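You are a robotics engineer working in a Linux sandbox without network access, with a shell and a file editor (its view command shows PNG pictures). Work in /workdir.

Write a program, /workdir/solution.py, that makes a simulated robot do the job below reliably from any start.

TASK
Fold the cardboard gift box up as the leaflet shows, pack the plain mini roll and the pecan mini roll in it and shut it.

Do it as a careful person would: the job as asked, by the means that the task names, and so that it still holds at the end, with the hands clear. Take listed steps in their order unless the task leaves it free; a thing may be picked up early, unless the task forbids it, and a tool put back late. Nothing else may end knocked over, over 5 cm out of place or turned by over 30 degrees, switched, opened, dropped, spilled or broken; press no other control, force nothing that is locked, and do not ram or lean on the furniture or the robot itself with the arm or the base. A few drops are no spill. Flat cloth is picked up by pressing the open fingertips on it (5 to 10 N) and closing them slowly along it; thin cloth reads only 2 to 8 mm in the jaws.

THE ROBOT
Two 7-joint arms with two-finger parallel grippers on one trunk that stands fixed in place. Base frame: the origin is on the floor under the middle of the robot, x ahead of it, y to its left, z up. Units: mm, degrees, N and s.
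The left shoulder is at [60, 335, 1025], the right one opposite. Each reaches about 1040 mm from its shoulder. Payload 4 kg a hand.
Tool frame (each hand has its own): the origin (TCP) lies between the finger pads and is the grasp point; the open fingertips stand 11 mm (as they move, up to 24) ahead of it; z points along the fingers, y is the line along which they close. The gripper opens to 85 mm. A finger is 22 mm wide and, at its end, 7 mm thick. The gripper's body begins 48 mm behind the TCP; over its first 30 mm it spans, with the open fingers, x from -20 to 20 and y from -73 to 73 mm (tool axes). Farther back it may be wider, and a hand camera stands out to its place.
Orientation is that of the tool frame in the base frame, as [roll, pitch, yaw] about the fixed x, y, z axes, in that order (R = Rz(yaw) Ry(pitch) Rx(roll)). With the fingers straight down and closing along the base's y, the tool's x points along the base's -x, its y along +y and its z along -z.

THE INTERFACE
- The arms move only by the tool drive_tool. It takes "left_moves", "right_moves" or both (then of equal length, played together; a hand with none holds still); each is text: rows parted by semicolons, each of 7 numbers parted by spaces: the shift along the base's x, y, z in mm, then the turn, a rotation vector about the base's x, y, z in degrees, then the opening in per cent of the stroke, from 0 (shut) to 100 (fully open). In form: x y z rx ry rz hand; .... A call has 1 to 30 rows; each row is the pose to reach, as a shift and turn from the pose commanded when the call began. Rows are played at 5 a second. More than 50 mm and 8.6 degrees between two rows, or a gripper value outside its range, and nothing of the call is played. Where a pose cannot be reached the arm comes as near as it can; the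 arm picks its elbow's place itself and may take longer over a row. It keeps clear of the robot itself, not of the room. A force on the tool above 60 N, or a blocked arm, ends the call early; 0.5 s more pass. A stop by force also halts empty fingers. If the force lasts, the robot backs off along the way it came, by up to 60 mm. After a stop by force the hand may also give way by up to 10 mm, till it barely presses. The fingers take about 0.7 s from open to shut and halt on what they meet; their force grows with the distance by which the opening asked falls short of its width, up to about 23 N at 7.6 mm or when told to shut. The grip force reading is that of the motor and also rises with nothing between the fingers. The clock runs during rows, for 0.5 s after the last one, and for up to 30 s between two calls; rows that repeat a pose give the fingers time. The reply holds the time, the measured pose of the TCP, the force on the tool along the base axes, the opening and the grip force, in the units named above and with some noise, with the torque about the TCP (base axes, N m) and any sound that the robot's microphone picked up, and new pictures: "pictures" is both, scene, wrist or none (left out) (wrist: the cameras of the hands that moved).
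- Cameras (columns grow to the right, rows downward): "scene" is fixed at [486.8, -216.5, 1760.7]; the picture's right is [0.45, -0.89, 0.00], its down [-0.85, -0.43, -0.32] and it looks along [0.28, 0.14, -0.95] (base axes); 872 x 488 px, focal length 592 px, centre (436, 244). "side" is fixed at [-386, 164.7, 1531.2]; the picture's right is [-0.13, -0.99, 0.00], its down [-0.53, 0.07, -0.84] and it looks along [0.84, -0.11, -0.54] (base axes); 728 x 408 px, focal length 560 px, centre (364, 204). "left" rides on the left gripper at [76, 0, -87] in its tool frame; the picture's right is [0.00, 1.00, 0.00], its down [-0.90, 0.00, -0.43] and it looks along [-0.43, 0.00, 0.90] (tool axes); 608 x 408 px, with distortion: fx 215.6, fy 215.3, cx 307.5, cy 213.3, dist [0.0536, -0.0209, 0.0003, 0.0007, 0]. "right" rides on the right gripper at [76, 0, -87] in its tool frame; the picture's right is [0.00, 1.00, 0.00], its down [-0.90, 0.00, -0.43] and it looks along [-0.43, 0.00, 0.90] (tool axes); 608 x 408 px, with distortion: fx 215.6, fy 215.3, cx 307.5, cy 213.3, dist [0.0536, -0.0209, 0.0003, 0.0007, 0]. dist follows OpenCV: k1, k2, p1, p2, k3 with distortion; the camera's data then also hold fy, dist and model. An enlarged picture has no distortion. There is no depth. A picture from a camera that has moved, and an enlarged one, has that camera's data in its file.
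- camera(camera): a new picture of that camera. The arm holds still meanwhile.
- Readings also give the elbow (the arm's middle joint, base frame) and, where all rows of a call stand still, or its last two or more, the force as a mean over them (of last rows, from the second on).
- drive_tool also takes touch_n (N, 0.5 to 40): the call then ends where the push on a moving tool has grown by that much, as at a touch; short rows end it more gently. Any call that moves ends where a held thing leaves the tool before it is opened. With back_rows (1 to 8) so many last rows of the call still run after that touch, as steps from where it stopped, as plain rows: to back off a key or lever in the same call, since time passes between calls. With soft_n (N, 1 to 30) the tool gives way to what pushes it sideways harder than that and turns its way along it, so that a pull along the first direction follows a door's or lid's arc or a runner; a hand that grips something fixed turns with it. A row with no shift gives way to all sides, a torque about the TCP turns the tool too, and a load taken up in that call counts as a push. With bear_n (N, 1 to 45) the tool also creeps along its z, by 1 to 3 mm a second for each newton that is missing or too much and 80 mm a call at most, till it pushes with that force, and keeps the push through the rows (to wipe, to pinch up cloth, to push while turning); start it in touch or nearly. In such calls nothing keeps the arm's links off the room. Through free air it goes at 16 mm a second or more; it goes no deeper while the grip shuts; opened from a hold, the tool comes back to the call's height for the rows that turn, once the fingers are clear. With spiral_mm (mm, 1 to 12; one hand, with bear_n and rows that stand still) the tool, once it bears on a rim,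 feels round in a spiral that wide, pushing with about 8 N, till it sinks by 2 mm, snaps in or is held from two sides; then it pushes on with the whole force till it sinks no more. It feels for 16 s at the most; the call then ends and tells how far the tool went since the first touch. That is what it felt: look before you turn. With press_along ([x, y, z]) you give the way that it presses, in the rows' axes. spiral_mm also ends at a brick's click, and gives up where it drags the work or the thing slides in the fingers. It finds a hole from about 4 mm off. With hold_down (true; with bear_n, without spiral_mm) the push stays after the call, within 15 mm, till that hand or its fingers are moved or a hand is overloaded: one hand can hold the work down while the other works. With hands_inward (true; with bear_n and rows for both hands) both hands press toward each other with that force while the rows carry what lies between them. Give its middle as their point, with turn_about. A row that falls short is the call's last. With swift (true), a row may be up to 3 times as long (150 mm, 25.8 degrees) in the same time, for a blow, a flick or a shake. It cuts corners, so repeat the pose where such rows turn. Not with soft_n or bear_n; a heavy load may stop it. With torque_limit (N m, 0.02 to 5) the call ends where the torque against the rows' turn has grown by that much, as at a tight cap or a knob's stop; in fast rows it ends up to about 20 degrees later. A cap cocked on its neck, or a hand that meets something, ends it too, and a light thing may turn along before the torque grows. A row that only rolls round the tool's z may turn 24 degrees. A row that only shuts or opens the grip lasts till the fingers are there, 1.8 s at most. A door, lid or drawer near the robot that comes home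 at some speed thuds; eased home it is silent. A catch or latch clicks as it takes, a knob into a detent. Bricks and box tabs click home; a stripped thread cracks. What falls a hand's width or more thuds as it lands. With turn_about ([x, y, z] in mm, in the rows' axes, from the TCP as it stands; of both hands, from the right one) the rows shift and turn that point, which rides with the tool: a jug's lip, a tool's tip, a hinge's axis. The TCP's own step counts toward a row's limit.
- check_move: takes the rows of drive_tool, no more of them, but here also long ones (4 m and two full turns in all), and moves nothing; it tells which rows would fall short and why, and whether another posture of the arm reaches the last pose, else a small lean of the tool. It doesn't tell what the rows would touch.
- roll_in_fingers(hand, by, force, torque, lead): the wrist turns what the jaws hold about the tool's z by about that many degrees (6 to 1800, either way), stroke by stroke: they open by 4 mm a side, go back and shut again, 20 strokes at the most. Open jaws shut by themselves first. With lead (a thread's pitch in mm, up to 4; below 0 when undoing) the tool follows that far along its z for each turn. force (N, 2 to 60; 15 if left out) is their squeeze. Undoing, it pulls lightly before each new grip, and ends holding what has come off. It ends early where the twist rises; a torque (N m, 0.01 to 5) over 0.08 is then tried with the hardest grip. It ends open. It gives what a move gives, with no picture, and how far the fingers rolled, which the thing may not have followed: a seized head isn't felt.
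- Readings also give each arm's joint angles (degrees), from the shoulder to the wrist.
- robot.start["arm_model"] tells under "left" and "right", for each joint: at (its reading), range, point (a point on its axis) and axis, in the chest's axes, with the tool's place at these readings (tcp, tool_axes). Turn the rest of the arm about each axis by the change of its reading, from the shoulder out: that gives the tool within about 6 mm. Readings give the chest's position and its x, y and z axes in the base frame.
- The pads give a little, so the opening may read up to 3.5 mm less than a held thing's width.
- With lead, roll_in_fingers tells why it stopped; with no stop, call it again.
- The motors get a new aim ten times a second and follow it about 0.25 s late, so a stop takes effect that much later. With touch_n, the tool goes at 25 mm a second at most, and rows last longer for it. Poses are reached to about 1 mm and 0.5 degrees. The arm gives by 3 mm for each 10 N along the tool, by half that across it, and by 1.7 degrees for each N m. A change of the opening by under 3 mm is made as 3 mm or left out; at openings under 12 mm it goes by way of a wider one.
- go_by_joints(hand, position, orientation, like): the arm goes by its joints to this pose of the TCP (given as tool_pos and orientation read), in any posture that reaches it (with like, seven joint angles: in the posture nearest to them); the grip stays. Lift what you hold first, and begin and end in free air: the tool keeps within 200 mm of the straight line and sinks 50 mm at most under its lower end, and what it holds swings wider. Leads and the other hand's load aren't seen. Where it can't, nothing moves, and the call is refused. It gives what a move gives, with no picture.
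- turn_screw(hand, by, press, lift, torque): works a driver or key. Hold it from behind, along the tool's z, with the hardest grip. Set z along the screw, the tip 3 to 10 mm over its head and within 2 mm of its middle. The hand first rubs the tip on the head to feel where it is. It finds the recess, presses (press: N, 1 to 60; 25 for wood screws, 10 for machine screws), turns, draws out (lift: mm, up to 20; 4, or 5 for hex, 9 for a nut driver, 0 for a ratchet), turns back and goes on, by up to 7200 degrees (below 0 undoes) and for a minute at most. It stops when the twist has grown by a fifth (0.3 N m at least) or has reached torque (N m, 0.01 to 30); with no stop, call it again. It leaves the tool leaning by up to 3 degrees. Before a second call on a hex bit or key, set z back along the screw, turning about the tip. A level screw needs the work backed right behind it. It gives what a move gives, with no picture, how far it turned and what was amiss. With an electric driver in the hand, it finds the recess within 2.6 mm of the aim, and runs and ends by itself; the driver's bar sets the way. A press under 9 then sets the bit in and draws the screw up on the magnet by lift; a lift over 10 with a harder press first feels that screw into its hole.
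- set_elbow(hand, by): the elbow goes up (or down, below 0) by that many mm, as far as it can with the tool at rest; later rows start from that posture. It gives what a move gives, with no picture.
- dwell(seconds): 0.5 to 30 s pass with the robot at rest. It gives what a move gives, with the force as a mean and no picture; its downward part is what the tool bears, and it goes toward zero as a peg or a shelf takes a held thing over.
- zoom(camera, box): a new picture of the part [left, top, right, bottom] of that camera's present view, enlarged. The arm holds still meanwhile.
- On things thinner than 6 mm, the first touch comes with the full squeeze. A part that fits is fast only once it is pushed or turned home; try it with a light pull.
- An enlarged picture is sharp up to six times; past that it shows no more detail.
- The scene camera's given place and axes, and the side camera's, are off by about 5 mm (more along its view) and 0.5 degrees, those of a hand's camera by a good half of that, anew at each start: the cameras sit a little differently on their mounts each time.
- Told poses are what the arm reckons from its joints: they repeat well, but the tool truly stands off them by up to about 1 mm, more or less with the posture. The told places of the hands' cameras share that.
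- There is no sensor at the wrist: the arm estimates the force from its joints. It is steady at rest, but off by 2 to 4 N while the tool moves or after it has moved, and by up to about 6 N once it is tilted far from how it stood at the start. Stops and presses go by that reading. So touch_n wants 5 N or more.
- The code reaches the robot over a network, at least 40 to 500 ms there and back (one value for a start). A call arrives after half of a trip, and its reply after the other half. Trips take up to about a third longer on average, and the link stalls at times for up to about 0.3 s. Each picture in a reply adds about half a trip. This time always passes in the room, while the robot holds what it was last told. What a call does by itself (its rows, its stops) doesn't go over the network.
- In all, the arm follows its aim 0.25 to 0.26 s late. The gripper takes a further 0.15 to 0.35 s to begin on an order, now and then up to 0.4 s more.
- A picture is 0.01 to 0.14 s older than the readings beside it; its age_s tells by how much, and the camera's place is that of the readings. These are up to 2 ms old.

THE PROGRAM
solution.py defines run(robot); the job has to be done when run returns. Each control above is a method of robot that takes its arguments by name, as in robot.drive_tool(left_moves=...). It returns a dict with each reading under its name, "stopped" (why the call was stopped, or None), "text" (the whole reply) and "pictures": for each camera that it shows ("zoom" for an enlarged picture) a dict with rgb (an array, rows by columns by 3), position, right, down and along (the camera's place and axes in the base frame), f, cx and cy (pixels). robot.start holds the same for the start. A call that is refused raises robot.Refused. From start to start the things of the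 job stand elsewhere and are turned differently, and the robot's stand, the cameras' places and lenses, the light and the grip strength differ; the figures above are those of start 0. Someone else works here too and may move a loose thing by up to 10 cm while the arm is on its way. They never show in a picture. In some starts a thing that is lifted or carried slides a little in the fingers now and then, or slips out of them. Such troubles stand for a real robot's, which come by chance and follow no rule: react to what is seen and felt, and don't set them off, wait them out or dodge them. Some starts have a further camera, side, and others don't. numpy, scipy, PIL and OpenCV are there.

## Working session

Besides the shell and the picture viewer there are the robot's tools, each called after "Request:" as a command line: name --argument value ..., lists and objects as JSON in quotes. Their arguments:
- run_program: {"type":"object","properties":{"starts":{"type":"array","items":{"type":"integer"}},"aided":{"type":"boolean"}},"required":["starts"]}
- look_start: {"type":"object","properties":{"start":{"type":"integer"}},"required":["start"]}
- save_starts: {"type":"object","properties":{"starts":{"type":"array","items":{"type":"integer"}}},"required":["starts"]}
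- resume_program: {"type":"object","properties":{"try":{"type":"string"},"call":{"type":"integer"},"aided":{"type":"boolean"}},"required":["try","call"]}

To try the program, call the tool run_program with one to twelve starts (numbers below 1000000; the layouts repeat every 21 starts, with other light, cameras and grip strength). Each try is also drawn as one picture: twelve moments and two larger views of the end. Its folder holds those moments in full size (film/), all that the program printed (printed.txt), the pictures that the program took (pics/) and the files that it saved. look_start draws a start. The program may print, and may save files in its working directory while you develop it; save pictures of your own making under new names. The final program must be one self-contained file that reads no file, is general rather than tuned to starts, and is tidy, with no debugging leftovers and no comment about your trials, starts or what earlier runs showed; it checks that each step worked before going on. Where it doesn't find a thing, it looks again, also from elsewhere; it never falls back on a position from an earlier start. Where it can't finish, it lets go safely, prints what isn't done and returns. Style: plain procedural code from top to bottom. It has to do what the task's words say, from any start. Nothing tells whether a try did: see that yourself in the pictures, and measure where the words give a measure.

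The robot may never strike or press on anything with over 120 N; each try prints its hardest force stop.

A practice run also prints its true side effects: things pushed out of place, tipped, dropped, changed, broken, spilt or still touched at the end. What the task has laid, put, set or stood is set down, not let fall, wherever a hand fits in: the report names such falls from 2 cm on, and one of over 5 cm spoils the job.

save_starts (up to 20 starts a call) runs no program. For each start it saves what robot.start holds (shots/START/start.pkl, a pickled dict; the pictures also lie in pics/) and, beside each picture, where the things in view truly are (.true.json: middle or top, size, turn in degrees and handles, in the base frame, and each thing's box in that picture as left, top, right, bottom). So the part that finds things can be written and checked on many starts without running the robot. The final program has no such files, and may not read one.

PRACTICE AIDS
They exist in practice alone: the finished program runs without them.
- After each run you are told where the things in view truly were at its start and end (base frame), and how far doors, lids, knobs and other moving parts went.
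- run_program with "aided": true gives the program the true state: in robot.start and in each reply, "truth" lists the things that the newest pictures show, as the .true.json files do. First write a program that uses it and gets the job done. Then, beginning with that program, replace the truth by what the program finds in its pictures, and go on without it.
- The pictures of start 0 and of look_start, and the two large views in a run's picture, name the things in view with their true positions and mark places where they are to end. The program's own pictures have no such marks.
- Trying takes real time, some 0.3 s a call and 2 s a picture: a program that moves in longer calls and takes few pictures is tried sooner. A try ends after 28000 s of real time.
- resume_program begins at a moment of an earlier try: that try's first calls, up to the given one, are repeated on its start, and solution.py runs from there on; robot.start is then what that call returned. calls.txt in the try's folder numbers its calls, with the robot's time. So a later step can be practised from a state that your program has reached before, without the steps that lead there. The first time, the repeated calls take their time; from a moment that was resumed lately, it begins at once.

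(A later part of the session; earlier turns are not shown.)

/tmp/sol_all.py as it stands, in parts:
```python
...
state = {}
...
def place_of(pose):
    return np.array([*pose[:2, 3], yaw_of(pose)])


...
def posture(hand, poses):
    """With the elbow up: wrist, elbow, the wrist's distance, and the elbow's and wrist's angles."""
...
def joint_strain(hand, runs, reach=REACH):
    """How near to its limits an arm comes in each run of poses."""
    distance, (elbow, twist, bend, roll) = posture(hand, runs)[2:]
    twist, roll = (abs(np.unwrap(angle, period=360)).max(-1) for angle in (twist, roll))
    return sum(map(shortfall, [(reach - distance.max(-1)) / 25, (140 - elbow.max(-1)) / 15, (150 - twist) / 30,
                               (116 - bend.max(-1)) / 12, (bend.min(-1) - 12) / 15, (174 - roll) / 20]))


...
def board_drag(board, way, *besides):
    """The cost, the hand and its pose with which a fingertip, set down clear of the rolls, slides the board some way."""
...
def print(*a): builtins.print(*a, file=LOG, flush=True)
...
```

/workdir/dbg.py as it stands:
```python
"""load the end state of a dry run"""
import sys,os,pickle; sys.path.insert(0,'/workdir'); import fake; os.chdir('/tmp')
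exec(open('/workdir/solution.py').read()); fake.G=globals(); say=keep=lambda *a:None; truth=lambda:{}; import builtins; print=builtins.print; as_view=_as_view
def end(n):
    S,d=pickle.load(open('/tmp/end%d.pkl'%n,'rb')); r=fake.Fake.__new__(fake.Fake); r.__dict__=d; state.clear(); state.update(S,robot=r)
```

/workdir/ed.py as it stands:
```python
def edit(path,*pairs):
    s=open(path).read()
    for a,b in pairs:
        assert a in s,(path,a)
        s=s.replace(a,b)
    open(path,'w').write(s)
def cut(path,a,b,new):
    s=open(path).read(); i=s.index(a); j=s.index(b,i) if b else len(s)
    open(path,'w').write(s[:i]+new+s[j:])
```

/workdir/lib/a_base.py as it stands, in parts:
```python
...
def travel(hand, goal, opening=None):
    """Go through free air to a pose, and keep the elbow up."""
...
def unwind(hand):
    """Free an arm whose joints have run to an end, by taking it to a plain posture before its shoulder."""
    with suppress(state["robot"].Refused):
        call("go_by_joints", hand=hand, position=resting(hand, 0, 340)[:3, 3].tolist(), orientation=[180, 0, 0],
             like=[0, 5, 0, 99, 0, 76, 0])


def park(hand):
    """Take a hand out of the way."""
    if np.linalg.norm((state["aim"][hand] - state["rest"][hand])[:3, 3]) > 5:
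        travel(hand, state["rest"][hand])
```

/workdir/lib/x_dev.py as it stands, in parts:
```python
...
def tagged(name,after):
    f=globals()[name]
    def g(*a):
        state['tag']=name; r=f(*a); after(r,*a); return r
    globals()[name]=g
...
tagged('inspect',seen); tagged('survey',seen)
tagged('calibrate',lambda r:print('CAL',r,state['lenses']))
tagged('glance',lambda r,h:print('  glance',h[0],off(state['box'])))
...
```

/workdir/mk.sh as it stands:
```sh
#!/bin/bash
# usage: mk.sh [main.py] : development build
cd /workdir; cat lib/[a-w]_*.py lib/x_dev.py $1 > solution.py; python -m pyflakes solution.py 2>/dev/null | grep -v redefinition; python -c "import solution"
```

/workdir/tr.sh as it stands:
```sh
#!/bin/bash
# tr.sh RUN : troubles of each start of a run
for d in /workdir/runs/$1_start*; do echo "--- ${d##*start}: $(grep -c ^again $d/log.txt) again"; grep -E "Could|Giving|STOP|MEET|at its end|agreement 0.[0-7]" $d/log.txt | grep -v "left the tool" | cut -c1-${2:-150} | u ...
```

```bash
cd /workdir; for n in 16 0 6; do grep -E "^PLAN|BOARD|find|DIRECT|==" /tmp/f$n.txt | awk '/pack the plain/{f=1} f' | cut -c1-150; echo; done; cat > /tmp/t.py <<'E'
exec(open('/workdir/dbg.py').read())
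end(16)
board=state["board's place"]; print(place_of(board))
for way in ([-270,45,0],[-270,90,0],[-240,45,0],[-240,90,0],[-270,0,0]):
    c,h,p=board_drag(board,np.array(way),'carton'); print(way,c,h,p[:3,2], joint_strain(h,np.array([p])), posture(h,p)[2])
E
python /tmp/t.py
```

```text
== pack the plain roll
  find plain [ 978. -135.   85.] 767.0 None
PLAN 2.5 [2.4 0. ] left [475. 225.] 135 slide
== pack the plain roll
PLAN 0.0 [0. 0.] left [476. 225.] 135 
BOARD [987.  -55.3  85.5] [-270   45    0] 6.707027049694377 right [ 0.  23.6 30.9  1. ] [ 0.8 -0.1 -0.6]
== pack the plain roll
  find plain [708. -90.  84.] 767.0 None
DIRECT left (-10, 15, 0)
PLAN 0.1 [0.1 0. ] left [476. 225.] 135 
== pack the pecan roll
  find pecan [722.  69.  85.] 767.0 None
DIRECT left (0, 15, 0)
PLAN 0.2 [0.1 0.1] left [477. 226.] 135 
== put the serving board back
BOARD [715.5 -10.3  85. ] [270.  -43.5   0. ] 4.458376484789922 right [-12.   23.6  30.9   1. ] [ 0.8 -0.1 -0.6]
== shut the lid
PLAN 3.1 [2.5 0.1 0.5] right [500. 125.] 150 slide
== shut the lid
PLAN 0.6 [0.  0.1 0.5] right [500. 125.] 150 

== pack the plain roll
  find plain [990. -88.  70.] 767.0 None
PLAN 2.8 [2.7 0. ] left [425. 125.] 135 slide
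== pack the plain roll
PLAN 0.0 [0. 0.] left [426. 125.] 135 
BOARD [ 962.9 -159.8   70. ] [-240   45    0] 1.407589341336957 right [-4.  21.5 32.   1. ] [ 0.7 -0.3 -0.6]
== pack the plain roll
  find plain [750. -43.  70.] 767.0 None
DIRECT right (0, -15, 180)
PLAN 0.0 [0. 0.] right [426. 126.] 135 
== pack the pecan roll
  find pecan [ 694. -192.   70.] 767.0 None
DIRECT right (0, 0, 0)
PLAN 0.6 [0.  0.6] right [427. 126.] 135 
== put the serving board back
BOARD [ 722.9 -117.8   70. ] [240.  -43.5   0. ] 0.12689227373907508 right [-12.   21.5  32.    1. ] [ 0.7 -0.3 -0.6]
== shut the lid
PLAN 3.0 [2.3 0.1 0.5] right [500. 125.] 150 slide
== shut the lid
PLAN 0.6 [0.  0.1 0.5] right [501. 125.] 150 

== pack the plain roll
  find plain [ 894. -191.   85.] 767.0 None
PLAN 2.7 [2.7 0. ] left [400. 175.] -45 slide
== pack the plain roll
PLAN 0.0 [0. 0.] left [400. 175.] -45 
BOARD [ 900.  -111.7   85. ] [-210  135    0] 0.8251437526143452 right [ 0.  17.2 33.7  1. ] [ 0.6 -0.1 -0.8]
== pack the plain roll
  find plain [683. -56.  85.] 767.0 None
DIRECT right (0, -15, 0)
PLAN 0.0 [0. 0.] right [400. 175.] -45 
== pack the pecan roll
  find pecan [697. 103.  85.] 767.0 None
DIRECT left (0, 0, 0)
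PLAN 0.1 [0.  0.1] left [399. 174.] -45 
== put the serving board back
BOARD [690.   23.3  85. ] [ 210. -135.    0.] 0.0 right [-10.1  16.9  33.7   1. ] [ 0.6 -0.2 -0.8]
== shut the lid
PLAN 1.8 [0.  1.2 0.6] left [399. 174.] -45 

[985.5 -53.8  84.5]
[-270, 45, 0] 2.5244416382412904 right [ 0.8 -0.1 -0.6] 1.5301953066684406 716.8547105518196
[-270, 90, 0] 12.051519371139834 right [ 0.8 -0.1 -0.6] 1.5301953066684406 716.8547105518196
[-240, 45, 0] 3.0882968440971292 right [ 0.8 -0.1 -0.6] 1.5301953066684406 716.8547105518196
[-240, 90, 0] 12.189839946165428 right [ 0.8 -0.1 -0.6] 1.5301953066684406 716.8547105518196
[-270, 0, 0] 12.30590408109805 right [ 0.8 -0.1 -0.6] 1.5301953066684406 716.8547105518196
```

```bash
cd /workdir; python - <<'E'
from ed import *
cut('lib/a_base.py','def park(hand):',None,'''def park(hand):
    """Take a hand out of the way, and turn its wrist back there if it has flipped over."""
    if np.linalg.norm((state["aim"][hand] - state["rest"][hand])[:3, 3]) > 5:
        travel(hand, state["rest"][hand])
        if state["reply"][hand + "_joint angles"][5] < 0:
            unwind(hand)
            travel(hand, state["rest"][hand])
''')
edit('lib/x_dev.py',("tagged('calibrate'","tagged('unwind',lambda r,h:print('UNWIND',h,state['reply'][h+'_joint angles']))\ntagged('calibrate'"))
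E
./mk.sh
```

```text
(no output)
```

Request:
run_program --starts '[53,58,63,46,60,62,64,65,66,51,77,78]' --aided true

```text
start 53: the program ran to its end; ended at 1464 s after 790 calls; force stops 0; side effects: none; picture: runs/095_start53/film.png
truly, at the start (base frame, mm): cardboard gift box middle [401.0, -216.0, 741.0], turned 151.0 degrees; plain mini roll middle [403.0, -618.0, 767.0], turned -6.0 degrees; cardboard gift box inside top [401.0, -218.0, 743.0], turned 151.0 degrees; pecan mini roll middle [562.0, -635.0, 767.0], turned -6.0 degrees; cardboard gift box right front ear middle [348.0, -88.0, 741.0], turned to -0.0 degrees (shut 90.0, open 0.0); cardboard gift box inner wall middle [469.0, -92.0, 741.0], turned to -0.0 degrees (shut 90.0, open 0.0); cardboard gift box wall top middle [456.0, -116.0, 741.0], turned to -0.0 degrees (shut 90.0, open 0.0); cardboard gift box front wall middle [443.0, -141.0, 741.0], turned to -0.0 degrees (shut 90.0, open 0.0); cardboard gift box right side middle [306.0, -164.0, 741.0], turned to 0.0 degrees (shut 90.0, open 0.0); cardboard gift box left front ear middle [539.0, -191.0, 741.0], turned to -0.0 degrees (shut 90.0, open 0.0); cardboard gift box right back ear middle [265.0, -240.0, 741.0], turned to 0.0 degrees (shut 90.0, open 0.0); narrow serving board middle [482.0, -626.0, 744.0], turned -96.0 degrees; cardboard gift box back wall middle [360.0, -292.0, 741.0], turned to -0.0 degrees (shut 90.0, open 0.0); cardboard gift box left side middle [497.0, -268.0, 741.0], turned to 0.0 degrees (shut 90.0, open 0.0); cardboard gift box lid flap middle [285.0, -430.0, 741.0], turned to 0.0 degrees (shut 90.0, open 0.0); cardboard gift box right lid wing middle [234.0, -319.0, 741.0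], turned to 0.0 degrees (shut 90.0, open 0.0)
truly, at the end (base frame, mm): cardboard gift box middle [477.0, 27.0, 741.0], turned -60.0 degrees; plain mini roll middle [512.0, 39.0, 762.0], turned 120.0 degrees; cardboard gift box inside top [479.0, 27.0, 743.0], turned -60.0 degrees; pecan mini roll middle [459.0, 20.0, 762.0], turned -59.0 degrees
truly, parts that move: cardboard gift box right front ear turns from 90 (shut) to 0 (open) degrees: -0 at the start, -28.2 to 149.9 on the way, 89.6 at the end; cardboard gift box inner wall turns from 90 (shut) to 0 (open) degrees: -0 at the start, -0.2 to 126.4 on the way, 85.9 at the end; cardboard gift box wall top turns from 90 (shut) to 0 (open) degrees: -0 at the start, -0.6 to 95 on the way, 93.4 at the end; cardboard gift box front wall turns from 90 (shut) to 0 (open) degrees: -0 at the start, -0.3 to 90.6 on the way, 89.4 at the end; cardboard gift box right side turns from 90 (shut) to 0 (open) degrees: 0 at the start, 0 to 146.9 on the way, 89.7 at the end; cardboard gift box left front ear turns from 90 (shut) to 0 (open) degrees: -0 at the start, -27.9 to 150.4 on the way, 89.6 at the end; cardboard gift box right back ear turns from 90 (shut) to 0 (open) degrees: 0 at the start, -28.2 to 150.3 on the way, 89.4 at the end; cardboard gift box back wall turns from 90 (shut) to 0 (open) degrees: -0 at the start, -1.2 to 90.5 on the way, 87.6 at the end

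start 58: the program ran to its end; ended at 1611 s after 828 calls; force stops 0; side effects: none; picture: runs/095_start58/film.png
truly, at the start (base frame, mm): cardboard gift box middle [578.0, 219.0, 741.0], turned -132.0 degrees; plain mini roll middle [978.0, -135.0, 767.0], turned 85.0 degrees; cardboard gift box inside top [579.0, 217.0, 743.0], turned -132.0 degrees; pecan mini roll middle [992.0, 24.0, 767.0], turned 85.0 degrees; cardboard gift box front wall middle [514.0, 276.0, 741.0], turned to -0.0 degrees (shut 90.0, open 0.0); cardboard gift box wall top middle [493.0, 295.0, 741.0], turned to -0.0 degrees (shut 90.0, open 0.0); cardboard gift box inner wall middle [473.0, 313.0, 741.0], turned to -0.0 degrees (shut 90.0, open 0.0); cardboard gift box right front ear middle [440.0, 197.0, 741.0], turned to -0.0 degrees (shut 90.0, open 0.0); cardboard gift box left front ear middle [586.0, 358.0, 741.0], turned to -0.0 degrees (shut 90.0, open 0.0); cardboard gift box right side middle [505.0, 138.0, 741.0], turned to 0.0 degrees (shut 90.0, open 0.0); cardboard gift box left side middle [651.0, 299.0, 741.0], turned to 0.0 degrees (shut 90.0, open 0.0); cardboard gift box back wall middle [642.0, 161.0, 741.0], turned to -0.0 degrees (shut 90.0, open 0.0); cardboard gift box right back ear middle [569.0, 81.0, 741.0], turned to 0.0 degrees (shut 90.0, open 0.0); cardboard gift box left back ear middle [714.0, 241.0, 741.0], turned to 0.0 degrees (shut 90.0, open 0.0); leaflet middle [809.0, 365.0, 873.0], turned -43.0 degrees; cardboard gift box lid middle [702.0, 106.0, 741.0], turned to -0.0 degrees (shut 90.0, open 0.0)
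truly, at the end (base frame, mm): cardboard gift box middle [553.0, 76.0, 741.0], turned 150.0 degrees; plain mini roll middle [526.0, 50.0, 762.0], turned 150.0 degrees; cardboard gift box inside top [552.0, 74.0, 743.0], turned 150.0 degrees; pecan mini roll middle [560.0, 93.0, 762.0], turned -30.0 degrees
truly, parts that move: cardboard gift box front wall turns from 90 (shut) to 0 (open) degrees: -0 at the start, -1.3 to 90.6 on the way, 89.4 at the end; cardboard gift box wall top turns from 90 (shut) to 0 (open) degrees: -0 at the start, -0.5 to 94.9 on the way, 93.2 at the end; cardboard gift box inner wall turns from 90 (shut) to 0 (open) degrees: -0 at the start, -0 to 125.7 on the way, 86 at the end; cardboard gift box right front ear turns from 90 (shut) to 0 (open) degrees: -0 at the start, -27.9 to 150.5 on the way, 89.6 at the end; cardboard gift box left front ear turns from 90 (shut) to 0 (open) degrees: -0 at the start, -27.6 to 150.1 on the way, 89.6 at the end; cardboard gift box right side turns from 90 (shut) to 0 (open) degrees: 0 at the start, 0 to 146.6 on the way, 89.7 at the end; cardboard gift box left side turns from 90 (shut) to 0 (open) degrees: 0 at the start, 0 to 146.2 on the way, 89.7 at the end; cardboard gift box back wall turns from 90 (shut) to 0 (open) degrees: -0 at the start, -1.6 to 88.8 on the way, 87.7 at the end

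start 63: the program ran to its end; ended at 1512 s after 753 calls; force stops 0; side effects: none; picture: runs/095_start63/film.png
truly, at the start (base frame, mm): cardboard gift box middle [561.0, 26.0, 741.0], turned 12.0 degrees; plain mini roll middle [990.0, -88.0, 767.0], turned -110.0 degrees; cardboard gift box inside top [560.0, 28.0, 743.0], turned 12.0 degrees; pecan mini roll middle [934.0, -237.0, 767.0], turned -110.0 degrees; cardboard gift box left lid wing middle [431.0, 173.0, 741.0], turned to 0.0 degrees (shut 90.0, open 0.0); cardboard gift box left back ear middle [437.0, 88.0, 741.0], turned to 0.0 degrees (shut 90.0, open 0.0); cardboard gift box lid middle [527.0, 190.0, 741.0], turned to -0.0 degrees (shut 90.0, open 0.0); cardboard gift box left front ear middle [472.0, -81.0, 741.0], turned to -0.0 degrees (shut 90.0, open 0.0); cardboard gift box inner wall middle [589.0, -112.0, 741.0], turned to -0.0 degrees (shut 90.0, open 0.0); cardboard gift box back wall middle [543.0, 111.0, 741.0], turned to -0.0 degrees (shut 90.0, open 0.0); cardboard gift box lid flap middle [512.0, 265.0, 741.0], turned to 0.0 degrees (shut 90.0, open 0.0); cardboard gift box wall top middle [584.0, -85.0, 741.0], turned to -0.0 degrees (shut 90.0, open 0.0); cardboard gift box left side middle [454.0, 4.0, 741.0], turned to 0.0 degrees (shut 90.0, open 0.0); cardboard gift box front wall middle [578.0, -58.0, 741.0], turned to -0.0 degrees (shut 90.0, open 0.0); cardboard gift box right lid wing middle [622.0, 213.0, 741.0], turned to 0.0 degrees (shut 90.0, open 0.0); cardboard gift box right back ear middle [650.0, 132.0, 741.0], turned to 0.0 degrees (shut 90.0, open 0.0)
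truly, at the end (base frame, mm): cardboard gift box middle [550.0, 76.0, 741.0], turned 151.0 degrees; plain mini roll middle [535.0, 43.0, 762.0], turned -29.0 degrees; cardboard gift box inside top [550.0, 75.0, 743.0], turned 151.0 degrees; pecan mini roll middle [557.0, 92.0, 762.0], turned -30.0 degrees
truly, parts that move: cardboard gift box left lid wing turns from 90 (shut) to 0 (open) degrees: 0 at the start, 0 to 171.2 on the way, 100.4 at the end; cardboard gift box left back ear turns from 90 (shut) to 0 (open) degrees: 0 at the start, -32.8 to 150.1 on the way, 89.5 at the end; cardboard gift box lid turns from 90 (shut) to 0 (open) degrees: -0 at the start, -0.3 to 95 on the way, 95 at the end; cardboard gift box left front ear turns from 90 (shut) to 0 (open) degrees: -0 at the start, -32.9 to 150.4 on the way, 89.6 at the end; cardboard gift box inner wall turns from 90 (shut) to 0 (open) degrees: -0 at the start, -0.3 to 124.4 on the way, 86.1 at the end; cardboard gift box back wall turns from 90 (shut) to 0 (open) degrees: -0 at the start, -0.9 to 89.6 on the way, 87.6 at the end; cardboard gift box lid flap turns from 90 (shut) to 0 (open) degrees: 0 at the start, -2.2 to 103.2 on the way, 84.6 at the end; cardboard gift box wall top turns from 90 (shut) to 0 (open) degrees: -0 at the start, -0.6 to 95.1 on the way, 93.1 at the end

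start 46: the program ran to its end; ended at 1324 s after 717 calls; force stops 0; side effects: none; picture: runs/095_start46/film.png
truly, at the start (base frame, mm): cardboard gift box middle [583.0, -18.0, 741.0], turned -170.0 degrees; plain mini roll middle [850.0, -222.0, 767.0], turned -63.0 degrees; cardboard gift box inside top [583.0, -20.0, 743.0], turned -170.0 degrees; pecan mini roll middle [923.0, -365.0, 767.0], turned -63.0 degrees; cardboard gift box inner wall middle [559.0, 121.0, 741.0], turned to -0.0 degrees (shut 90.0, open 0.0); cardboard gift box wall top middle [564.0, 94.0, 741.0], turned to -0.0 degrees (shut 90.0, open 0.0); cardboard gift box front wall middle [568.0, 67.0, 741.0], turned to -0.0 degrees (shut 90.0, open 0.0); cardboard gift box right front ear middle [461.0, 49.0, 741.0], turned to -0.0 degrees (shut 90.0, open 0.0); cardboard gift box left front ear middle [675.0, 86.0, 741.0], turned to -0.0 degrees (shut 90.0, open 0.0); cardboard gift box right side middle [476.0, -37.0, 741.0], turned to 0.0 degrees (shut 90.0, open 0.0); leaflet middle [773.0, 233.0, 873.0], turned -36.0 degrees; cardboard gift box left side middle [690.0, 0.0, 741.0], turned to 0.0 degrees (shut 90.0, open 0.0); cardboard gift box back wall middle [597.0, -104.0, 741.0], turned to -0.0 degrees (shut 90.0, open 0.0); cardboard gift box right back ear middle [490.0, -121.0, 741.0], turned to 0.0 degrees (shut 90.0, open 0.0); cardboard gift box left back ear middle [704.0, -85.0, 741.0], turned to 0.0 degrees (shut 90.0, open 0.0); cardboard gift box right lid wing middle [515.0, -203.0, 741.0], turned to 0.0 degrees (shut 90.0, open 0.0)
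truly, at the end (base frame, mm): cardboard gift box middle [448.0, -23.0, 741.0], turned -59.0 degrees; plain mini roll middle [479.0, -4.0, 762.0], turned 121.0 degrees; cardboard gift box inside top [450.0, -22.0, 743.0], turned -59.0 degrees; pecan mini roll middle [432.0, -38.0, 761.0], turned 120.0 degrees
truly, parts that move: cardboard gift box inner wall turns from 90 (shut) to 0 (open) degrees: -0 at the start, -0.6 to 124.6 on the way, 85.7 at the end; cardboard gift box wall top turns from 90 (shut) to 0 (open) degrees: -0 at the start, -0.5 to 94 on the way, 93.5 at the end; cardboard gift box front wall turns from 90 (shut) to 0 (open) degrees: -0 at the start, -0 to 90.6 on the way, 89.4 at the end; cardboard gift box right front ear turns from 90 (shut) to 0 (open) degrees: -0 at the start, -27.9 to 149.8 on the way, 89.6 at the end; cardboard gift box left front ear turns from 90 (shut) to 0 (open) degrees: -0 at the start, -21.7 to 150.3 on the way, 89.6 at the end; cardboard gift box right side turns from 90 (shut) to 0 (open) degrees: 0 at the start, 0 to 146.8 on the way, 89.7 at the end; cardboard gift box left side turns from 90 (shut) to 0 (open) degrees: 0 at the start, 0 to 144.1 on the way, 89.7 at the end; cardboard gift box back wall turns from 90 (shut) to 0 (open) degrees: -0 at the start, -0.9 to 88.4 on the way, 86.1 at the end

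start 60: the program ran to its end; ended at 1260 s after 686 calls; force stops 0; side effects: none; picture: runs/095_start60/film.png
truly, at the start (base frame, mm): cardboard gift box middle [488.0, 153.0, 741.0], turned 58.0 degrees; plain mini roll middle [778.0, 49.0, 767.0], turned -111.0 degrees; cardboard gift box inside top [487.0, 154.0, 743.0], turned 58.0 degrees; pecan mini roll middle [721.0, -100.0, 767.0], turned -111.0 degrees; cardboard gift box left front ear middle [504.0, 15.0, 741.0], turned to -0.0 degrees (shut 90.0, open 0.0); cardboard gift box right back ear middle [474.0, 291.0, 741.0], turned to 0.0 degrees (shut 90.0, open 0.0); cardboard gift box right side middle [546.0, 245.0, 741.0], turned to 0.0 degrees (shut 90.0, open 0.0); cardboard gift box back wall middle [415.0, 199.0, 741.0], turned to -0.0 degrees (shut 90.0, open 0.0); cardboard gift box right lid wing middle [396.0, 326.0, 741.0], turned to 0.0 degrees (shut 90.0, open 0.0); cardboard gift box right front ear middle [620.0, 198.0, 741.0], turned to -0.0 degrees (shut 90.0, open 0.0); cardboard gift box lid middle [347.0, 243.0, 741.0], turned to -0.0 degrees (shut 90.0, open 0.0); cardboard gift box front wall middle [561.0, 107.0, 741.0], turned to -0.0 degrees (shut 90.0, open 0.0); cardboard gift box left side middle [430.0, 61.0, 741.0], turned to 0.0 degrees (shut 90.0, open 0.0); cardboard gift box wall top middle [584.0, 92.0, 741.0], turned to -0.0 degrees (shut 90.0, open 0.0); cardboard gift box left back ear middle [358.0, 107.0, 741.0], turned to 0.0 degrees (shut 90.0, open 0.0); cardboard gift box inner wall middle [608.0, 77.0, 741.0], turned to -0.0 degrees (shut 90.0, open 0.0)
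truly, at the end (base frame, mm): cardboard gift box middle [468.0, 220.0, 741.0], turned -44.0 degrees; plain mini roll middle [489.0, 250.0, 762.0], turned 136.0 degrees; cardboard gift box inside top [469.0, 222.0, 743.0], turned -44.0 degrees; pecan mini roll middle [455.0, 211.0, 762.0], turned -43.0 degrees; cardboard gift box left back ear middle [467.0, 302.0, 766.0], turned to 89.4 degrees (shut 90.0, open 0.0); cardboard gift box left lid wing middle [416.0, 277.0, 771.0], turned to 99.5 degrees (shut 90.0, open 0.0); cardboard gift box left side middle [407.0, 279.0, 766.0], turned to 89.8 degrees (shut 90.0, open 0.0)
truly, parts that move: cardboard gift box left front ear turns from 90 (shut) to 0 (open) degrees: -0 at the start, -39.8 to 149.9 on the way, 89.6 at the end; cardboard gift box right back ear turns from 90 (shut) to 0 (open) degrees: 0 at the start, -27.9 to 150 on the way, 89.4 at the end; cardboard gift box right side turns from 90 (shut) to 0 (open) degrees: 0 at the start, 0 to 146.8 on the way, 89.7 at the end; cardboard gift box back wall turns from 90 (shut) to 0 (open) degrees: -0 at the start, -1.2 to 88.4 on the way, 87.6 at the end; cardboard gift box right lid wing turns from 90 (shut) to 0 (open) degrees: 0 at the start, 0 to 172 on the way, 100.7 at the end; cardboard gift box right front ear turns from 90 (shut) to 0 (open) degrees: -0 at the start, -27.9 to 149.8 on the way, 89.6 at the end; cardboard gift box lid turns from 90 (shut) to 0 (open) degrees: -0 at the start, -0.7 to 93.9 on the way, 93.8 at the end; cardboard gift box front wall turns from 90 (shut) to 0 (open) degrees: -0 at the start, -1.2 to 90.7 on the way, 89.4 at the end

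start 62: the program ran to its end; ended at 1298 s after 710 calls; force stops 0; side effects: none; picture: runs/095_start62/film.png
truly, at the start (base frame, mm): cardboard gift box middle [571.0, 162.0, 741.0], turned 12.0 degrees; plain mini roll middle [707.0, -185.0, 767.0], turned 16.0 degrees; cardboard gift box inside top [571.0, 164.0, 743.0], turned 12.0 degrees; pecan mini roll middle [861.0, -141.0, 767.0], turned 16.0 degrees; cardboard gift box left side middle [465.0, 140.0, 741.0], turned to -0.0 degrees (shut 90.0, open 0.0); cardboard gift box left back ear middle [447.0, 223.0, 741.0], turned to 0.0 degrees (shut 90.0, open 0.0); cardboard gift box back wall middle [553.0, 247.0, 741.0], turned to -0.0 degrees (shut 90.0, open 0.0); cardboard gift box left lid wing middle [440.0, 308.0, 741.0], turned to 0.0 degrees (shut 90.0, open 0.0); cardboard gift box lid middle [536.0, 326.0, 741.0], turned to -0.0 degrees (shut 90.0, open 0.0); cardboard gift box front wall middle [589.0, 78.0, 741.0], turned to -0.0 degrees (shut 90.0, open 0.0); cardboard gift box left front ear middle [483.0, 54.0, 741.0], turned to -0.0 degrees (shut 90.0, open 0.0); cardboard gift box wall top middle [595.0, 51.0, 741.0], turned to -0.0 degrees (shut 90.0, open 0.0); cardboard gift box right side middle [677.0, 185.0, 741.0], turned to 0.0 degrees (shut 90.0, open 0.0); cardboard gift box right back ear middle [659.0, 269.0, 741.0], turned to 0.0 degrees (shut 90.0, open 0.0); cardboard gift box inner wall middle [601.0, 24.0, 741.0], turned to -0.0 degrees (shut 90.0, open 0.0); cardboard gift box right lid wing middle [631.0, 349.0, 741.0], turned to 0.0 degrees (shut 90.0, open 0.0)
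truly, at the end (base frame, mm): cardboard gift box middle [623.0, 177.0, 741.0], turned 44.0 degrees; plain mini roll middle [592.0, 196.0, 762.0], turned 44.0 degrees; cardboard gift box inside top [622.0, 178.0, 743.0], turned 44.0 degrees; pecan mini roll middle [635.0, 165.0, 762.0], turned 43.0 degrees; cardboard gift box right back ear middle [624.0, 258.0, 766.0], turned to 89.4 degrees (shut 90.0, open 0.0); cardboard gift box back wall middle [580.0, 222.0, 766.0], turned to 87.6 degrees (shut 90.0, open 0.0)
truly, parts that move: cardboard gift box left side turns from 90 (shut) to 0 (open) degrees: -0 at the start, -0 to 149.2 on the way, 89.7 at the end; cardboard gift box left back ear turns from 90 (shut) to 0 (open) degrees: 0 at the start, -38.1 to 150.2 on the way, 89.4 at the end; cardboard gift box back wall turns from 90 (shut) to 0 (open) degrees: -0 at the start, -0.8 to 89.2 on the way, 87.6 at the end; cardboard gift box left lid wing turns from 90 (shut) to 0 (open) degrees: 0 at the start, 0 to 170 on the way, 98.6 at the end; cardboard gift box lid turns from 90 (shut) to 0 (open) degrees: -0 at the start, -0.6 to 95.3 on the way, 95.2 at the end; cardboard gift box front wall turns from 90 (shut) to 0 (open) degrees: -0 at the start, -1.3 to 90.6 on the way, 89.4 at the end; cardboard gift box left front ear turns from 90 (shut) to 0 (open) degrees: -0 at the start, -38.1 to 150.7 on the way, 89.6 at the end; cardboard gift box wall top turns from 90 (shut) to 0 (open) degrees: -0 at the start, -0.6 to 94.8 on the way, 92.4 at the end

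start 64: the program ran to its end; ended at 1413 s after 730 calls; force stops 0; side effects: none; picture: runs/095_start64/film.png
truly, at the start (base frame, mm): cardboard gift box middle [534.0, -49.0, 741.0], turned 59.0 degrees; plain mini roll middle [730.0, -224.0, 767.0], turned -64.0 degrees; cardboard gift box inside top [533.0, -48.0, 743.0], turned 59.0 degrees; pecan mini roll middle [800.0, -367.0, 767.0], turned -64.0 degrees; cardboard gift box right lid wing middle [438.0, 122.0, 741.0], turned to 0.0 degrees (shut 90.0, open 0.0); cardboard gift box right back ear middle [516.0, 88.0, 741.0], turned to 0.0 degrees (shut 90.0, open 0.0); cardboard gift box lid middle [390.0, 37.0, 741.0], turned to -0.0 degrees (shut 90.0, open 0.0); cardboard gift box back wall middle [460.0, -5.0, 741.0], turned to -0.0 degrees (shut 90.0, open 0.0); cardboard gift box lid flap middle [324.0, 76.0, 741.0], turned to 0.0 degrees (shut 90.0, open 0.0); cardboard gift box right side middle [590.0, 45.0, 741.0], turned to 0.0 degrees (shut 90.0, open 0.0); leaflet middle [689.0, 239.0, 873.0], turned -62.0 degrees; cardboard gift box left lid wing middle [338.0, -45.0, 741.0], turned to 0.0 degrees (shut 90.0, open 0.0); cardboard gift box left back ear middle [405.0, -98.0, 741.0], turned to 0.0 degrees (shut 90.0, open 0.0); cardboard gift box left front ear middle [554.0, -187.0, 741.0], turned to -0.0 degrees (shut 90.0, open 0.0); cardboard gift box left side middle [478.0, -142.0, 741.0], turned to 0.0 degrees (shut 90.0, open 0.0); cardboard gift box right front ear middle [665.0, 0.0, 741.0], turned to -0.0 degrees (shut 90.0, open 0.0)
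truly, at the end (base frame, mm): cardboard gift box middle [602.0, -35.0, 741.0], turned 151.0 degrees; plain mini roll middle [579.0, -63.0, 762.0], turned -29.0 degrees; cardboard gift box inside top [601.0, -36.0, 743.0], turned 151.0 degrees; pecan mini roll middle [606.0, -18.0, 762.0], turned -28.0 degrees
truly, parts that move: cardboard gift box right lid wing turns from 90 (shut) to 0 (open) degrees: 0 at the start, 0 to 169.5 on the way, 98.5 at the end; cardboard gift box right back ear turns from 90 (shut) to 0 (open) degrees: 0 at the start, -25.8 to 150.2 on the way, 89.4 at the end; cardboard gift box lid turns from 90 (shut) to 0 (open) degrees: -0 at the start, -1.4 to 94.7 on the way, 94.6 at the end; cardboard gift box back wall turns from 90 (shut) to 0 (open) degrees: -0 at the start, -1 to 87.6 on the way, 87.6 at the end; cardboard gift box lid flap turns from 90 (shut) to 0 (open) degrees: 0 at the start, -5.4 to 105.7 on the way, 85 at the end; cardboard gift box right side turns from 90 (shut) to 0 (open) degrees: 0 at the start, 0 to 145.6 on the way, 89.6 at the end; cardboard gift box left lid wing turns from 90 (shut) to 0 (open) degrees: 0 at the start, 0 to 171.7 on the way, 100.3 at the end; cardboard gift box left back ear turns from 90 (shut) to 0 (open) degrees: 0 at the start, -37.5 to 150.2 on the way, 89.4 at the end

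start 65: the program ran to its end; ended at 1918 s after 995 calls; force stops 0; side effects: none; picture: runs/095_start65/film.png
truly, at the start (base frame, mm): cardboard gift box middle [637.0, 271.0, 741.0], turned 52.0 degrees; plain mini roll middle [801.0, -49.0, 767.0], turned -21.0 degrees; cardboard gift box inside top [636.0, 272.0, 743.0], turned 52.0 degrees; pecan mini roll middle [950.0, -106.0, 767.0], turned -21.0 degrees; cardboard gift box right lid wing middle [562.0, 452.0, 741.0], turned to 0.0 degrees (shut 90.0, open 0.0); cardboard gift box lid middle [505.0, 373.0, 741.0], turned to -0.0 degrees (shut 90.0, open 0.0); cardboard gift box back wall middle [569.0, 324.0, 741.0], turned to -0.0 degrees (shut 90.0, open 0.0); cardboard gift box right back ear middle [636.0, 409.0, 741.0], turned to 0.0 degrees (shut 90.0, open 0.0); cardboard gift box lid flap middle [445.0, 420.0, 741.0], turned to 0.0 degrees (shut 90.0, open 0.0); cardboard gift box left lid wing middle [443.0, 298.0, 741.0], turned to 0.0 degrees (shut 90.0, open 0.0); cardboard gift box right side middle [704.0, 356.0, 741.0], turned to 0.0 degrees (shut 90.0, open 0.0); cardboard gift box left back ear middle [503.0, 238.0, 741.0], turned to 0.0 degrees (shut 90.0, open 0.0); cardboard gift box left side middle [570.0, 185.0, 741.0], turned to 0.0 degrees (shut 90.0, open 0.0); leaflet middle [859.0, 432.0, 873.0], turned -38.0 degrees; cardboard gift box front wall middle [705.0, 218.0, 741.0], turned to -0.0 degrees (shut 90.0, open 0.0); cardboard gift box right front ear middle [773.0, 303.0, 741.0], turned to -0.0 degrees (shut 90.0, open 0.0)
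truly, at the end (base frame, mm): cardboard gift box middle [642.0, 73.0, 741.0], turned -30.0 degrees; plain mini roll middle [801.0, -49.0, 767.0], turned -21.0 degrees; cardboard gift box inside top [643.0, 74.0, 743.0], turned -30.0 degrees; pecan mini roll middle [950.0, -106.0, 767.0], turned -21.0 degrees
truly, parts that move: cardboard gift box right lid wing turns from 90 (shut) to 0 (open) degrees: 0 at the start, 0 to 169 on the way, 99.2 at the end; cardboard gift box lid turns from 90 (shut) to 0 (open) degrees: -0 at the start, -1 to 10.3 on the way, -1 at the end; cardboard gift box back wall turns from 90 (shut) to 0 (open) degrees: -0 at the start, -1.3 to 87.8 on the way, 31.6 at the end; cardboard gift box right back ear turns from 90 (shut) to 0 (open) degrees: 0 at the start, -27.3 to 150.1 on the way, 86.6 at the end; cardboard gift box lid flap turns from 90 (shut) to 0 (open) degrees: 0 at the start, -1.3 to 102.5 on the way, 58 at the end; cardboard gift box left lid wing turns from 90 (shut) to 0 (open) degrees: 0 at the start, 0 to 170.6 on the way, 100.1 at the end; cardboard gift box right side turns from 90 (shut) to 0 (open) degrees: 0 at the start, 0 to 146.1 on the way, 89.4 at the end; cardboard gift box left back ear turns from 90 (shut) to 0 (open) degrees: 0 at the start, -38.1 to 149.8 on the way, 86.4 at the end

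start 66: the program ran to its end; ended at 1205 s after 667 calls; force stops 0; side effects: none; picture: runs/095_start66/film.png
truly, at the start (base frame, mm): cardboard gift box middle [614.0, 179.0, 741.0], turned -163.0 degrees; plain mini roll middle [870.0, -194.0, 767.0], turned 163.0 degrees; cardboard gift box inside top [614.0, 177.0, 743.0], turned -163.0 degrees; pecan mini roll middle [718.0, -147.0, 767.0], turned 163.0 degrees; cardboard gift box right side middle [510.0, 148.0, 741.0], turned to 0.0 degrees (shut 90.0, open 0.0); cardboard gift box right front ear middle [485.0, 232.0, 741.0], turned to -0.0 degrees (shut 90.0, open 0.0); cardboard gift box right back ear middle [534.0, 66.0, 741.0], turned to 0.0 degrees (shut 90.0, open 0.0); cardboard gift box front wall middle [589.0, 262.0, 741.0], turned to -0.0 degrees (shut 90.0, open 0.0); cardboard gift box back wall middle [638.0, 96.0, 741.0], turned to -0.0 degrees (shut 90.0, open 0.0); cardboard gift box wall top middle [581.0, 288.0, 741.0], turned to -0.0 degrees (shut 90.0, open 0.0); cardboard gift box inner wall middle [573.0, 315.0, 741.0], turned to -0.0 degrees (shut 90.0, open 0.0); cardboard gift box right lid wing middle [569.0, -12.0, 741.0], turned to 0.0 degrees (shut 90.0, open 0.0); cardboard gift box lid middle [661.0, 19.0, 741.0], turned to -0.0 degrees (shut 90.0, open 0.0); cardboard gift box left side middle [718.0, 210.0, 741.0], turned to 0.0 degrees (shut 90.0, open 0.0); cardboard gift box left front ear middle [693.0, 294.0, 741.0], turned to -0.0 degrees (shut 90.0, open 0.0); cardboard gift box left back ear middle [742.0, 128.0, 741.0], turned to 0.0 degrees (shut 90.0, open 0.0)
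truly, at the end (base frame, mm): cardboard gift box middle [598.0, 24.0, 741.0], turned 137.0 degrees; plain mini roll middle [572.0, -1.0, 762.0], turned 137.0 degrees; cardboard gift box inside top [597.0, 23.0, 743.0], turned 137.0 degrees; cardboard gift box right side middle [537.0, 82.0, 766.0], turned to 89.9 degrees (shut 90.0, open 0.0)
truly, parts that move: cardboard gift box right side turns from 90 (shut) to 0 (open) degrees: 0 at the start, 0 to 148.3 on the way, 89.9 at the end; cardboard gift box right front ear turns from 90 (shut) to 0 (open) degrees: -0 at the start, -34.3 to 150.1 on the way, 89.6 at the end; cardboard gift box right back ear turns from 90 (shut) to 0 (open) degrees: 0 at the start, -34.3 to 150.7 on the way, 89.4 at the end; cardboard gift box front wall turns from 90 (shut) to 0 (open) degrees: -0 at the start, -0.7 to 90.6 on the way, 89.4 at the end; cardboard gift box back wall turns from 90 (shut) to 0 (open) degrees: -0 at the start, -1.4 to 87.8 on the way, 87.6 at the end; cardboard gift box wall top turns from 90 (shut) to 0 (open) degrees: -0 at the start, -0.5 to 94.3 on the way, 92.3 at the end; cardboard gift box inner wall turns from 90 (shut) to 0 (open) degrees: -0 at the start, -0.3 to 126.9 on the way, 86.9 at the end; cardboard gift box right lid wing turns from 90 (shut) to 0 (open) degrees: 0 at the start, 0 to 167.8 on the way, 97.5 at the end

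start 51: the program ran to its end; ended at 1444 s after 709 calls; force stops 0; side effects: none; picture: runs/095_start51/film.png
truly, at the start (base frame, mm): cardboard gift box middle [453.0, -200.0, 741.0], turned -28.0 degrees; plain mini roll middle [693.0, -737.0, 767.0], turned 148.0 degrees; cardboard gift box inside top [453.0, -199.0, 743.0], turned -28.0 degrees; pecan mini roll middle [557.0, -651.0, 767.0], turned 148.0 degrees; cardboard gift box left back ear middle [397.0, -74.0, 741.0], turned to 0.0 degrees (shut 90.0, open 0.0); cardboard gift box left lid wing middle [446.0, -5.0, 741.0], turned to 0.0 degrees (shut 90.0, open 0.0); cardboard gift box left side middle [356.0, -150.0, 741.0], turned to 0.0 degrees (shut 90.0, open 0.0); cardboard gift box back wall middle [493.0, -124.0, 741.0], turned to -0.0 degrees (shut 90.0, open 0.0); cardboard gift box lid middle [531.0, -52.0, 741.0], turned to -0.0 degrees (shut 90.0, open 0.0); cardboard gift box left front ear middle [316.0, -227.0, 741.0], turned to -0.0 degrees (shut 90.0, open 0.0); cardboard gift box lid flap middle [566.0, 15.0, 741.0], turned to 0.0 degrees (shut 90.0, open 0.0); cardboard gift box front wall middle [412.0, -277.0, 741.0], turned to -0.0 degrees (shut 90.0, open 0.0); cardboard gift box right lid wing middle [618.0, -95.0, 741.0], turned to 0.0 degrees (shut 90.0, open 0.0); cardboard gift box right back ear middle [589.0, -175.0, 741.0], turned to 0.0 degrees (shut 90.0, open 0.0); cardboard gift box wall top middle [399.0, -301.0, 741.0], turned to -0.0 degrees (shut 90.0, open 0.0); cardboard gift box right side middle [549.0, -251.0, 741.0], turned to 0.0 degrees (shut 90.0, open 0.0)
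truly, at the end (base frame, mm): cardboard gift box middle [553.0, -81.0, 741.0], turned 140.0 degrees; plain mini roll middle [528.0, -107.0, 762.0], turned 140.0 degrees; cardboard gift box inside top [552.0, -82.0, 743.0], turned 140.0 degrees; pecan mini roll middle [562.0, -64.0, 762.0], turned 139.0 degrees
truly, parts that move: cardboard gift box left back ear turns from 90 (shut) to 0 (open) degrees: 0 at the start, -32.5 to 150.3 on the way, 89.5 at the end; cardboard gift box left lid wing turns from 90 (shut) to 0 (open) degrees: 0 at the start, 0 to 170.5 on the way, 99.6 at the end; cardboard gift box left side turns from 90 (shut) to 0 (open) degrees: 0 at the start, 0 to 147.9 on the way, 89.6 at the end; cardboard gift box back wall turns from 90 (shut) to 0 (open) degrees: -0 at the start, -0.9 to 88.8 on the way, 88.2 at the end; cardboard gift box lid turns from 90 (shut) to 0 (open) degrees: -0 at the start, -0.3 to 94.4 on the way, 94.4 at the end; cardboard gift box left front ear turns from 90 (shut) to 0 (open) degrees: -0 at the start, -32.6 to 150.5 on the way, 89.6 at the end; cardboard gift box lid flap turns from 90 (shut) to 0 (open) degrees: 0 at the start, -1.8 to 105 on the way, 85.4 at the end; cardboard gift box front wall turns from 90 (shut) to 0 (open) degrees: -0 at the start, -1.7 to 90.6 on the way, 89.4 at the end

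start 77: the program ran to its end; ended at 1411 s after 740 calls; force stops 0; side effects: none; picture: runs/095_start77/film.png
truly, at the start (base frame, mm): cardboard gift box middle [439.0, -252.0, 741.0], turned 38.0 degrees; plain mini roll middle [355.0, -571.0, 767.0], turned -65.0 degrees; cardboard gift box inside top [438.0, -250.0, 743.0], turned 38.0 degrees; pecan mini roll middle [423.0, -716.0, 767.0], turned -65.0 degrees; cardboard gift box right lid wing middle [413.0, -57.0, 741.0], turned to 0.0 degrees (shut 90.0, open 0.0); cardboard gift box left front ear middle [406.0, -387.0, 741.0], turned to -0.0 degrees (shut 90.0, open 0.0); cardboard gift box lid flap middle [290.0, -58.0, 741.0], turned to 0.0 degrees (shut 90.0, open 0.0); cardboard gift box lid middle [337.0, -119.0, 741.0], turned to -0.0 degrees (shut 90.0, open 0.0); cardboard gift box right back ear middle [473.0, -117.0, 741.0], turned to 0.0 degrees (shut 90.0, open 0.0); cardboard gift box inner wall middle [525.0, -364.0, 741.0], turned to -0.0 degrees (shut 90.0, open 0.0); cardboard gift box wall top middle [509.0, -342.0, 741.0], turned to -0.0 degrees (shut 90.0, open 0.0); cardboard gift box back wall middle [386.0, -183.0, 741.0], turned to -0.0 degrees (shut 90.0, open 0.0); cardboard gift box left side middle [353.0, -318.0, 741.0], turned to 0.0 degrees (shut 90.0, open 0.0); narrow serving board middle [389.0, -644.0, 744.0], turned -155.0 degrees; cardboard gift box front wall middle [492.0, -320.0, 741.0], turned to -0.0 degrees (shut 90.0, open 0.0); cardboard gift box left lid wing middle [258.0, -176.0, 741.0], turned to 0.0 degrees (shut 90.0, open 0.0)
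truly, at the end (base frame, mm): cardboard gift box middle [558.0, -76.0, 741.0], turned 136.0 degrees; plain mini roll middle [532.0, -101.0, 762.0], turned -44.0 degrees; cardboard gift box inside top [557.0, -77.0, 743.0], turned 136.0 degrees; pecan mini roll middle [570.0, -62.0, 762.0], turned -44.0 degrees; narrow serving board middle [390.0, -646.0, 744.0], turned -155.0 degrees
truly, parts that move: cardboard gift box right lid wing turns from 90 (shut) to 0 (open) degrees: 0 at the start, 0 to 169 on the way, 98.7 at the end; cardboard gift box left front ear turns from 90 (shut) to 0 (open) degrees: -0 at the start, -35.4 to 150.2 on the way, 89.6 at the end; cardboard gift box lid flap turns from 90 (shut) to 0 (open) degrees: 0 at the start, -2.1 to 104.4 on the way, 84.9 at the end; cardboard gift box lid turns from 90 (shut) to 0 (open) degrees: -0 at the start, -0.3 to 94.9 on the way, 94.8 at the end; cardboard gift box right back ear turns from 90 (shut) to 0 (open) degrees: 0 at the start, -27.3 to 150.3 on the way, 89.4 at the end; cardboard gift box inner wall turns from 90 (shut) to 0 (open) degrees: -0 at the start, -0.9 to 127.6 on the way, 86.9 at the end; cardboard gift box wall top turns from 90 (shut) to 0 (open) degrees: -0 at the start, -0.3 to 95.1 on the way, 92.3 at the end; cardboard gift box back wall turns from 90 (shut) to 0 (open) degrees: -0 at the start, -1.1 to 90.5 on the way, 87.6 at the end

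start 78: the program ran to its end; ended at 1366 s after 710 calls; force stops 0; side effects: none; picture: runs/095_start78/film.png
truly, at the start (base frame, mm): cardboard gift box middle [645.0, 218.0, 741.0], turned -157.0 degrees; plain mini roll middle [690.0, -137.0, 767.0], turned -33.0 degrees; cardboard gift box inside top [646.0, 217.0, 743.0], turned -157.0 degrees; pecan mini roll middle [824.0, -225.0, 767.0], turned -33.0 degrees; cardboard gift box right side middle [545.0, 176.0, 741.0], turned to 0.0 degrees (shut 90.0, open 0.0); cardboard gift box right front ear middle [511.0, 256.0, 741.0], turned to -0.0 degrees (shut 90.0, open 0.0); cardboard gift box right back ear middle [579.0, 97.0, 741.0], turned to 0.0 degrees (shut 90.0, open 0.0); cardboard gift box front wall middle [612.0, 298.0, 741.0], turned to -0.0 degrees (shut 90.0, open 0.0); cardboard gift box wall top middle [601.0, 323.0, 741.0], turned to -0.0 degrees (shut 90.0, open 0.0); cardboard gift box inner wall middle [590.0, 349.0, 741.0], turned to -0.0 degrees (shut 90.0, open 0.0); cardboard gift box back wall middle [679.0, 139.0, 741.0], turned to -0.0 degrees (shut 90.0, open 0.0); cardboard gift box right lid wing middle [622.0, 23.0, 741.0], turned to 0.0 degrees (shut 90.0, open 0.0); cardboard gift box lid middle [711.0, 64.0, 741.0], turned to -0.0 degrees (shut 90.0, open 0.0); cardboard gift box left side middle [745.0, 261.0, 741.0], turned to 0.0 degrees (shut 90.0, open 0.0); narrow serving board middle [757.0, -181.0, 744.0], turned -123.0 degrees; cardboard gift box left front ear middle [711.0, 341.0, 741.0], turned to -0.0 degrees (shut 90.0, open 0.0)
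truly, at the end (base frame, mm): cardboard gift box middle [629.0, 52.0, 741.0], turned -15.0 degrees; plain mini roll middle [636.0, 88.0, 762.0], turned -15.0 degrees; cardboard gift box inside top [630.0, 54.0, 743.0], turned -15.0 degrees; pecan mini roll middle [625.0, 35.0, 762.0], turned -18.0 degrees
truly, parts that move: cardboard gift box right side turns from 90 (shut) to 0 (open) degrees: 0 at the start, 0 to 146.7 on the way, 89.6 at the end; cardboard gift box right front ear turns from 90 (shut) to 0 (open) degrees: -0 at the start, -27.9 to 150.4 on the way, 89.6 at the end; cardboard gift box right back ear turns from 90 (shut) to 0 (open) degrees: 0 at the start, -27.9 to 150.2 on the way, 89.4 at the end; cardboard gift box front wall turns from 90 (shut) to 0 (open) degrees: -0 at the start, -0.4 to 90.6 on the way, 89.4 at the end; cardboard gift box wall top turns from 90 (shut) to 0 (open) degrees: -0 at the start, -0.5 to 95.1 on the way, 92.5 at the end; cardboard gift box inner wall turns from 90 (shut) to 0 (open) degrees: -0 at the start, -0.8 to 124.6 on the way, 86.7 at the end; cardboard gift box back wall turns from 90 (shut) to 0 (open) degrees: -0 at the start, -1 to 90.5 on the way, 87.6 at the end; cardboard gift box right lid wing turns from 90 (shut) to 0 (open) degrees: 0 at the start, 0 to 170.4 on the way, 99.1 at the end
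```

```bash
cd /workdir; ./tr.sh 095; grep -h -E "UNWIND" runs/095_*/log.txt; for d in runs/095_*; do echo "$d $(grep SEEN $d/log.txt | tail -1 | cut -c1-190)"; done
```

```text
--- 46: 0 again
      1     right hand out of reach, approached as far as the arm can: row 7 (row 7: joint 6, 7 at its end (1 is at the shoulder); short by 8.0 mm and 4.0 deg
--- 51: 0 again
--- 53: 0 again
--- 58: 0 again
--- 60: 0 again
--- 62: 0 again
--- 63: 1 again
--- 64: 0 again
      1 Could not fold in the flap: the fingers missed the back wall.
--- 65: 15 again
      3 Could not lock the front wall: the tabs do not click home.
      1 Giving up: the hands cannot lock the front wall. Not done: lock the front wall; pack the plain roll; pack the pecan roll; shut the lid.
--- 66: 0 again
--- 77: 0 again
--- 78: 0 again
UNWIND right [-4.6, 4.9, -3.9, 98.9, 0.4, 76.3, 0.7]
UNWIND left [2.3, 4.5, 3.6, 99.3, -0.3, 76.0, 1.5]
UNWIND left [-5.8, 4.8, -5.0, 99.0, 0.4, 76.1, 0.8]
runs/095_start46 SEEN #714 [449. -25. -59.] [ 2.6 -0.3 -0.5] WT 86/94 IW 90/86 BW 85/86 LID 90/79 FL 90/94 ('plain', array([   0.,   37., -179.])) ('pecan', array([   8.,  -18., -180.]))
runs/095_start51 SEEN #707 [554. -79. 140.] [ 0.1 -2.1 -0. ] BW 87/88 LID 90/94 FL 90/85 ('plain', array([ 3., 39.,  0.])) ('pecan', array([  4., -18.,  -1.]))
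runs/095_start53 SEEN #788 [477.  26. -60.] [ 0.6 -0.4 -0.2] WT 86/93 IW 90/86 BW 86/88 LID 90/94 FL 90/86 ('plain', array([   5.,   36., -180.])) ('pecan', array([ -5., -19., 179.]))
runs/095_start58 SEEN #826 [553.  78. 150.] [ 1.3 -2.2 -0.1] WT 86/93 IW 94/86 BW 85/88 LID 90/95 FL 90/85 ('plain', array([11., 37.,  0.])) ('pecan', array([  3., -19.,   0.]))
runs/095_start60 SEEN #684 [467. 221. -44.] [-1.3 -0.7 -0. ] WT 86/93 IW 94/86 BW 86/88 LID 90/94 FL 90/86 ('plain', array([  -4.,   37., -179.])) ('pecan', array([  -2.,  -16., -180.]))
runs/095_start62 SEEN #708 [624. 175.  43.] [-0.1 -1.6 -0.3] WT 86/92 IW 94/87 BW 86/88 LID 90/95 FL 90/84 ('plain', array([-8., 39.,  1.])) ('pecan', array([  2., -16.,  -0.]))
runs/095_start63 SEEN #751 [552.  76. 150.] [-2.1 -0.6 -0.2] WT 86/93 IW 94/86 BW 86/88 LID 90/95 FL 90/85 ('plain', array([-2., 37., -0.])) ('pecan', array([  3., -18.,  -1.]))
runs/095_start64 SEEN #728 [602. -33. 151.] [ 0.9 -1.9  0.6] WT 86/92 IW 94/87 BW 86/88 LID 90/95 FL 90/85 ('plain', array([ 6., 38., -1.])) ('pecan', array([  4., -17.,   1.]))
runs/095_start65 SEEN #993 [642.  72. -29.] [-0.6 -0.8  0.5] WT 36/89 IW 70/90
runs/095_start66 SEEN #666 [599.  25. 137.] [-0.7 -1.5  0. ] WT 86/92 IW 94/87 BW 86/88 LID 90/95 FL 90/84 ('plain', array([ 1., 38.,  0.])) ('pecan', array([  6., -18.,   0.]))
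runs/095_start77 SEEN #737 [560. -74. 136.] [ 0.  -2.6 -0. ] WT 86/92 BW 86/88 LID 90/95 FL 90/85 ('plain', array([ 2., 37., -0.])) ('pecan', array([  1., -18.,   0.]))
runs/095_start78 SEEN #708 [629.  51. -15.] [ 0.8 -1.8 -0. ] WT 86/92 BW 86/88 LID 90/95 FL 90/85 ('plain', array([ -3.,  39., 180.])) ('pecan', array([ -0., -17., 176.]))
```

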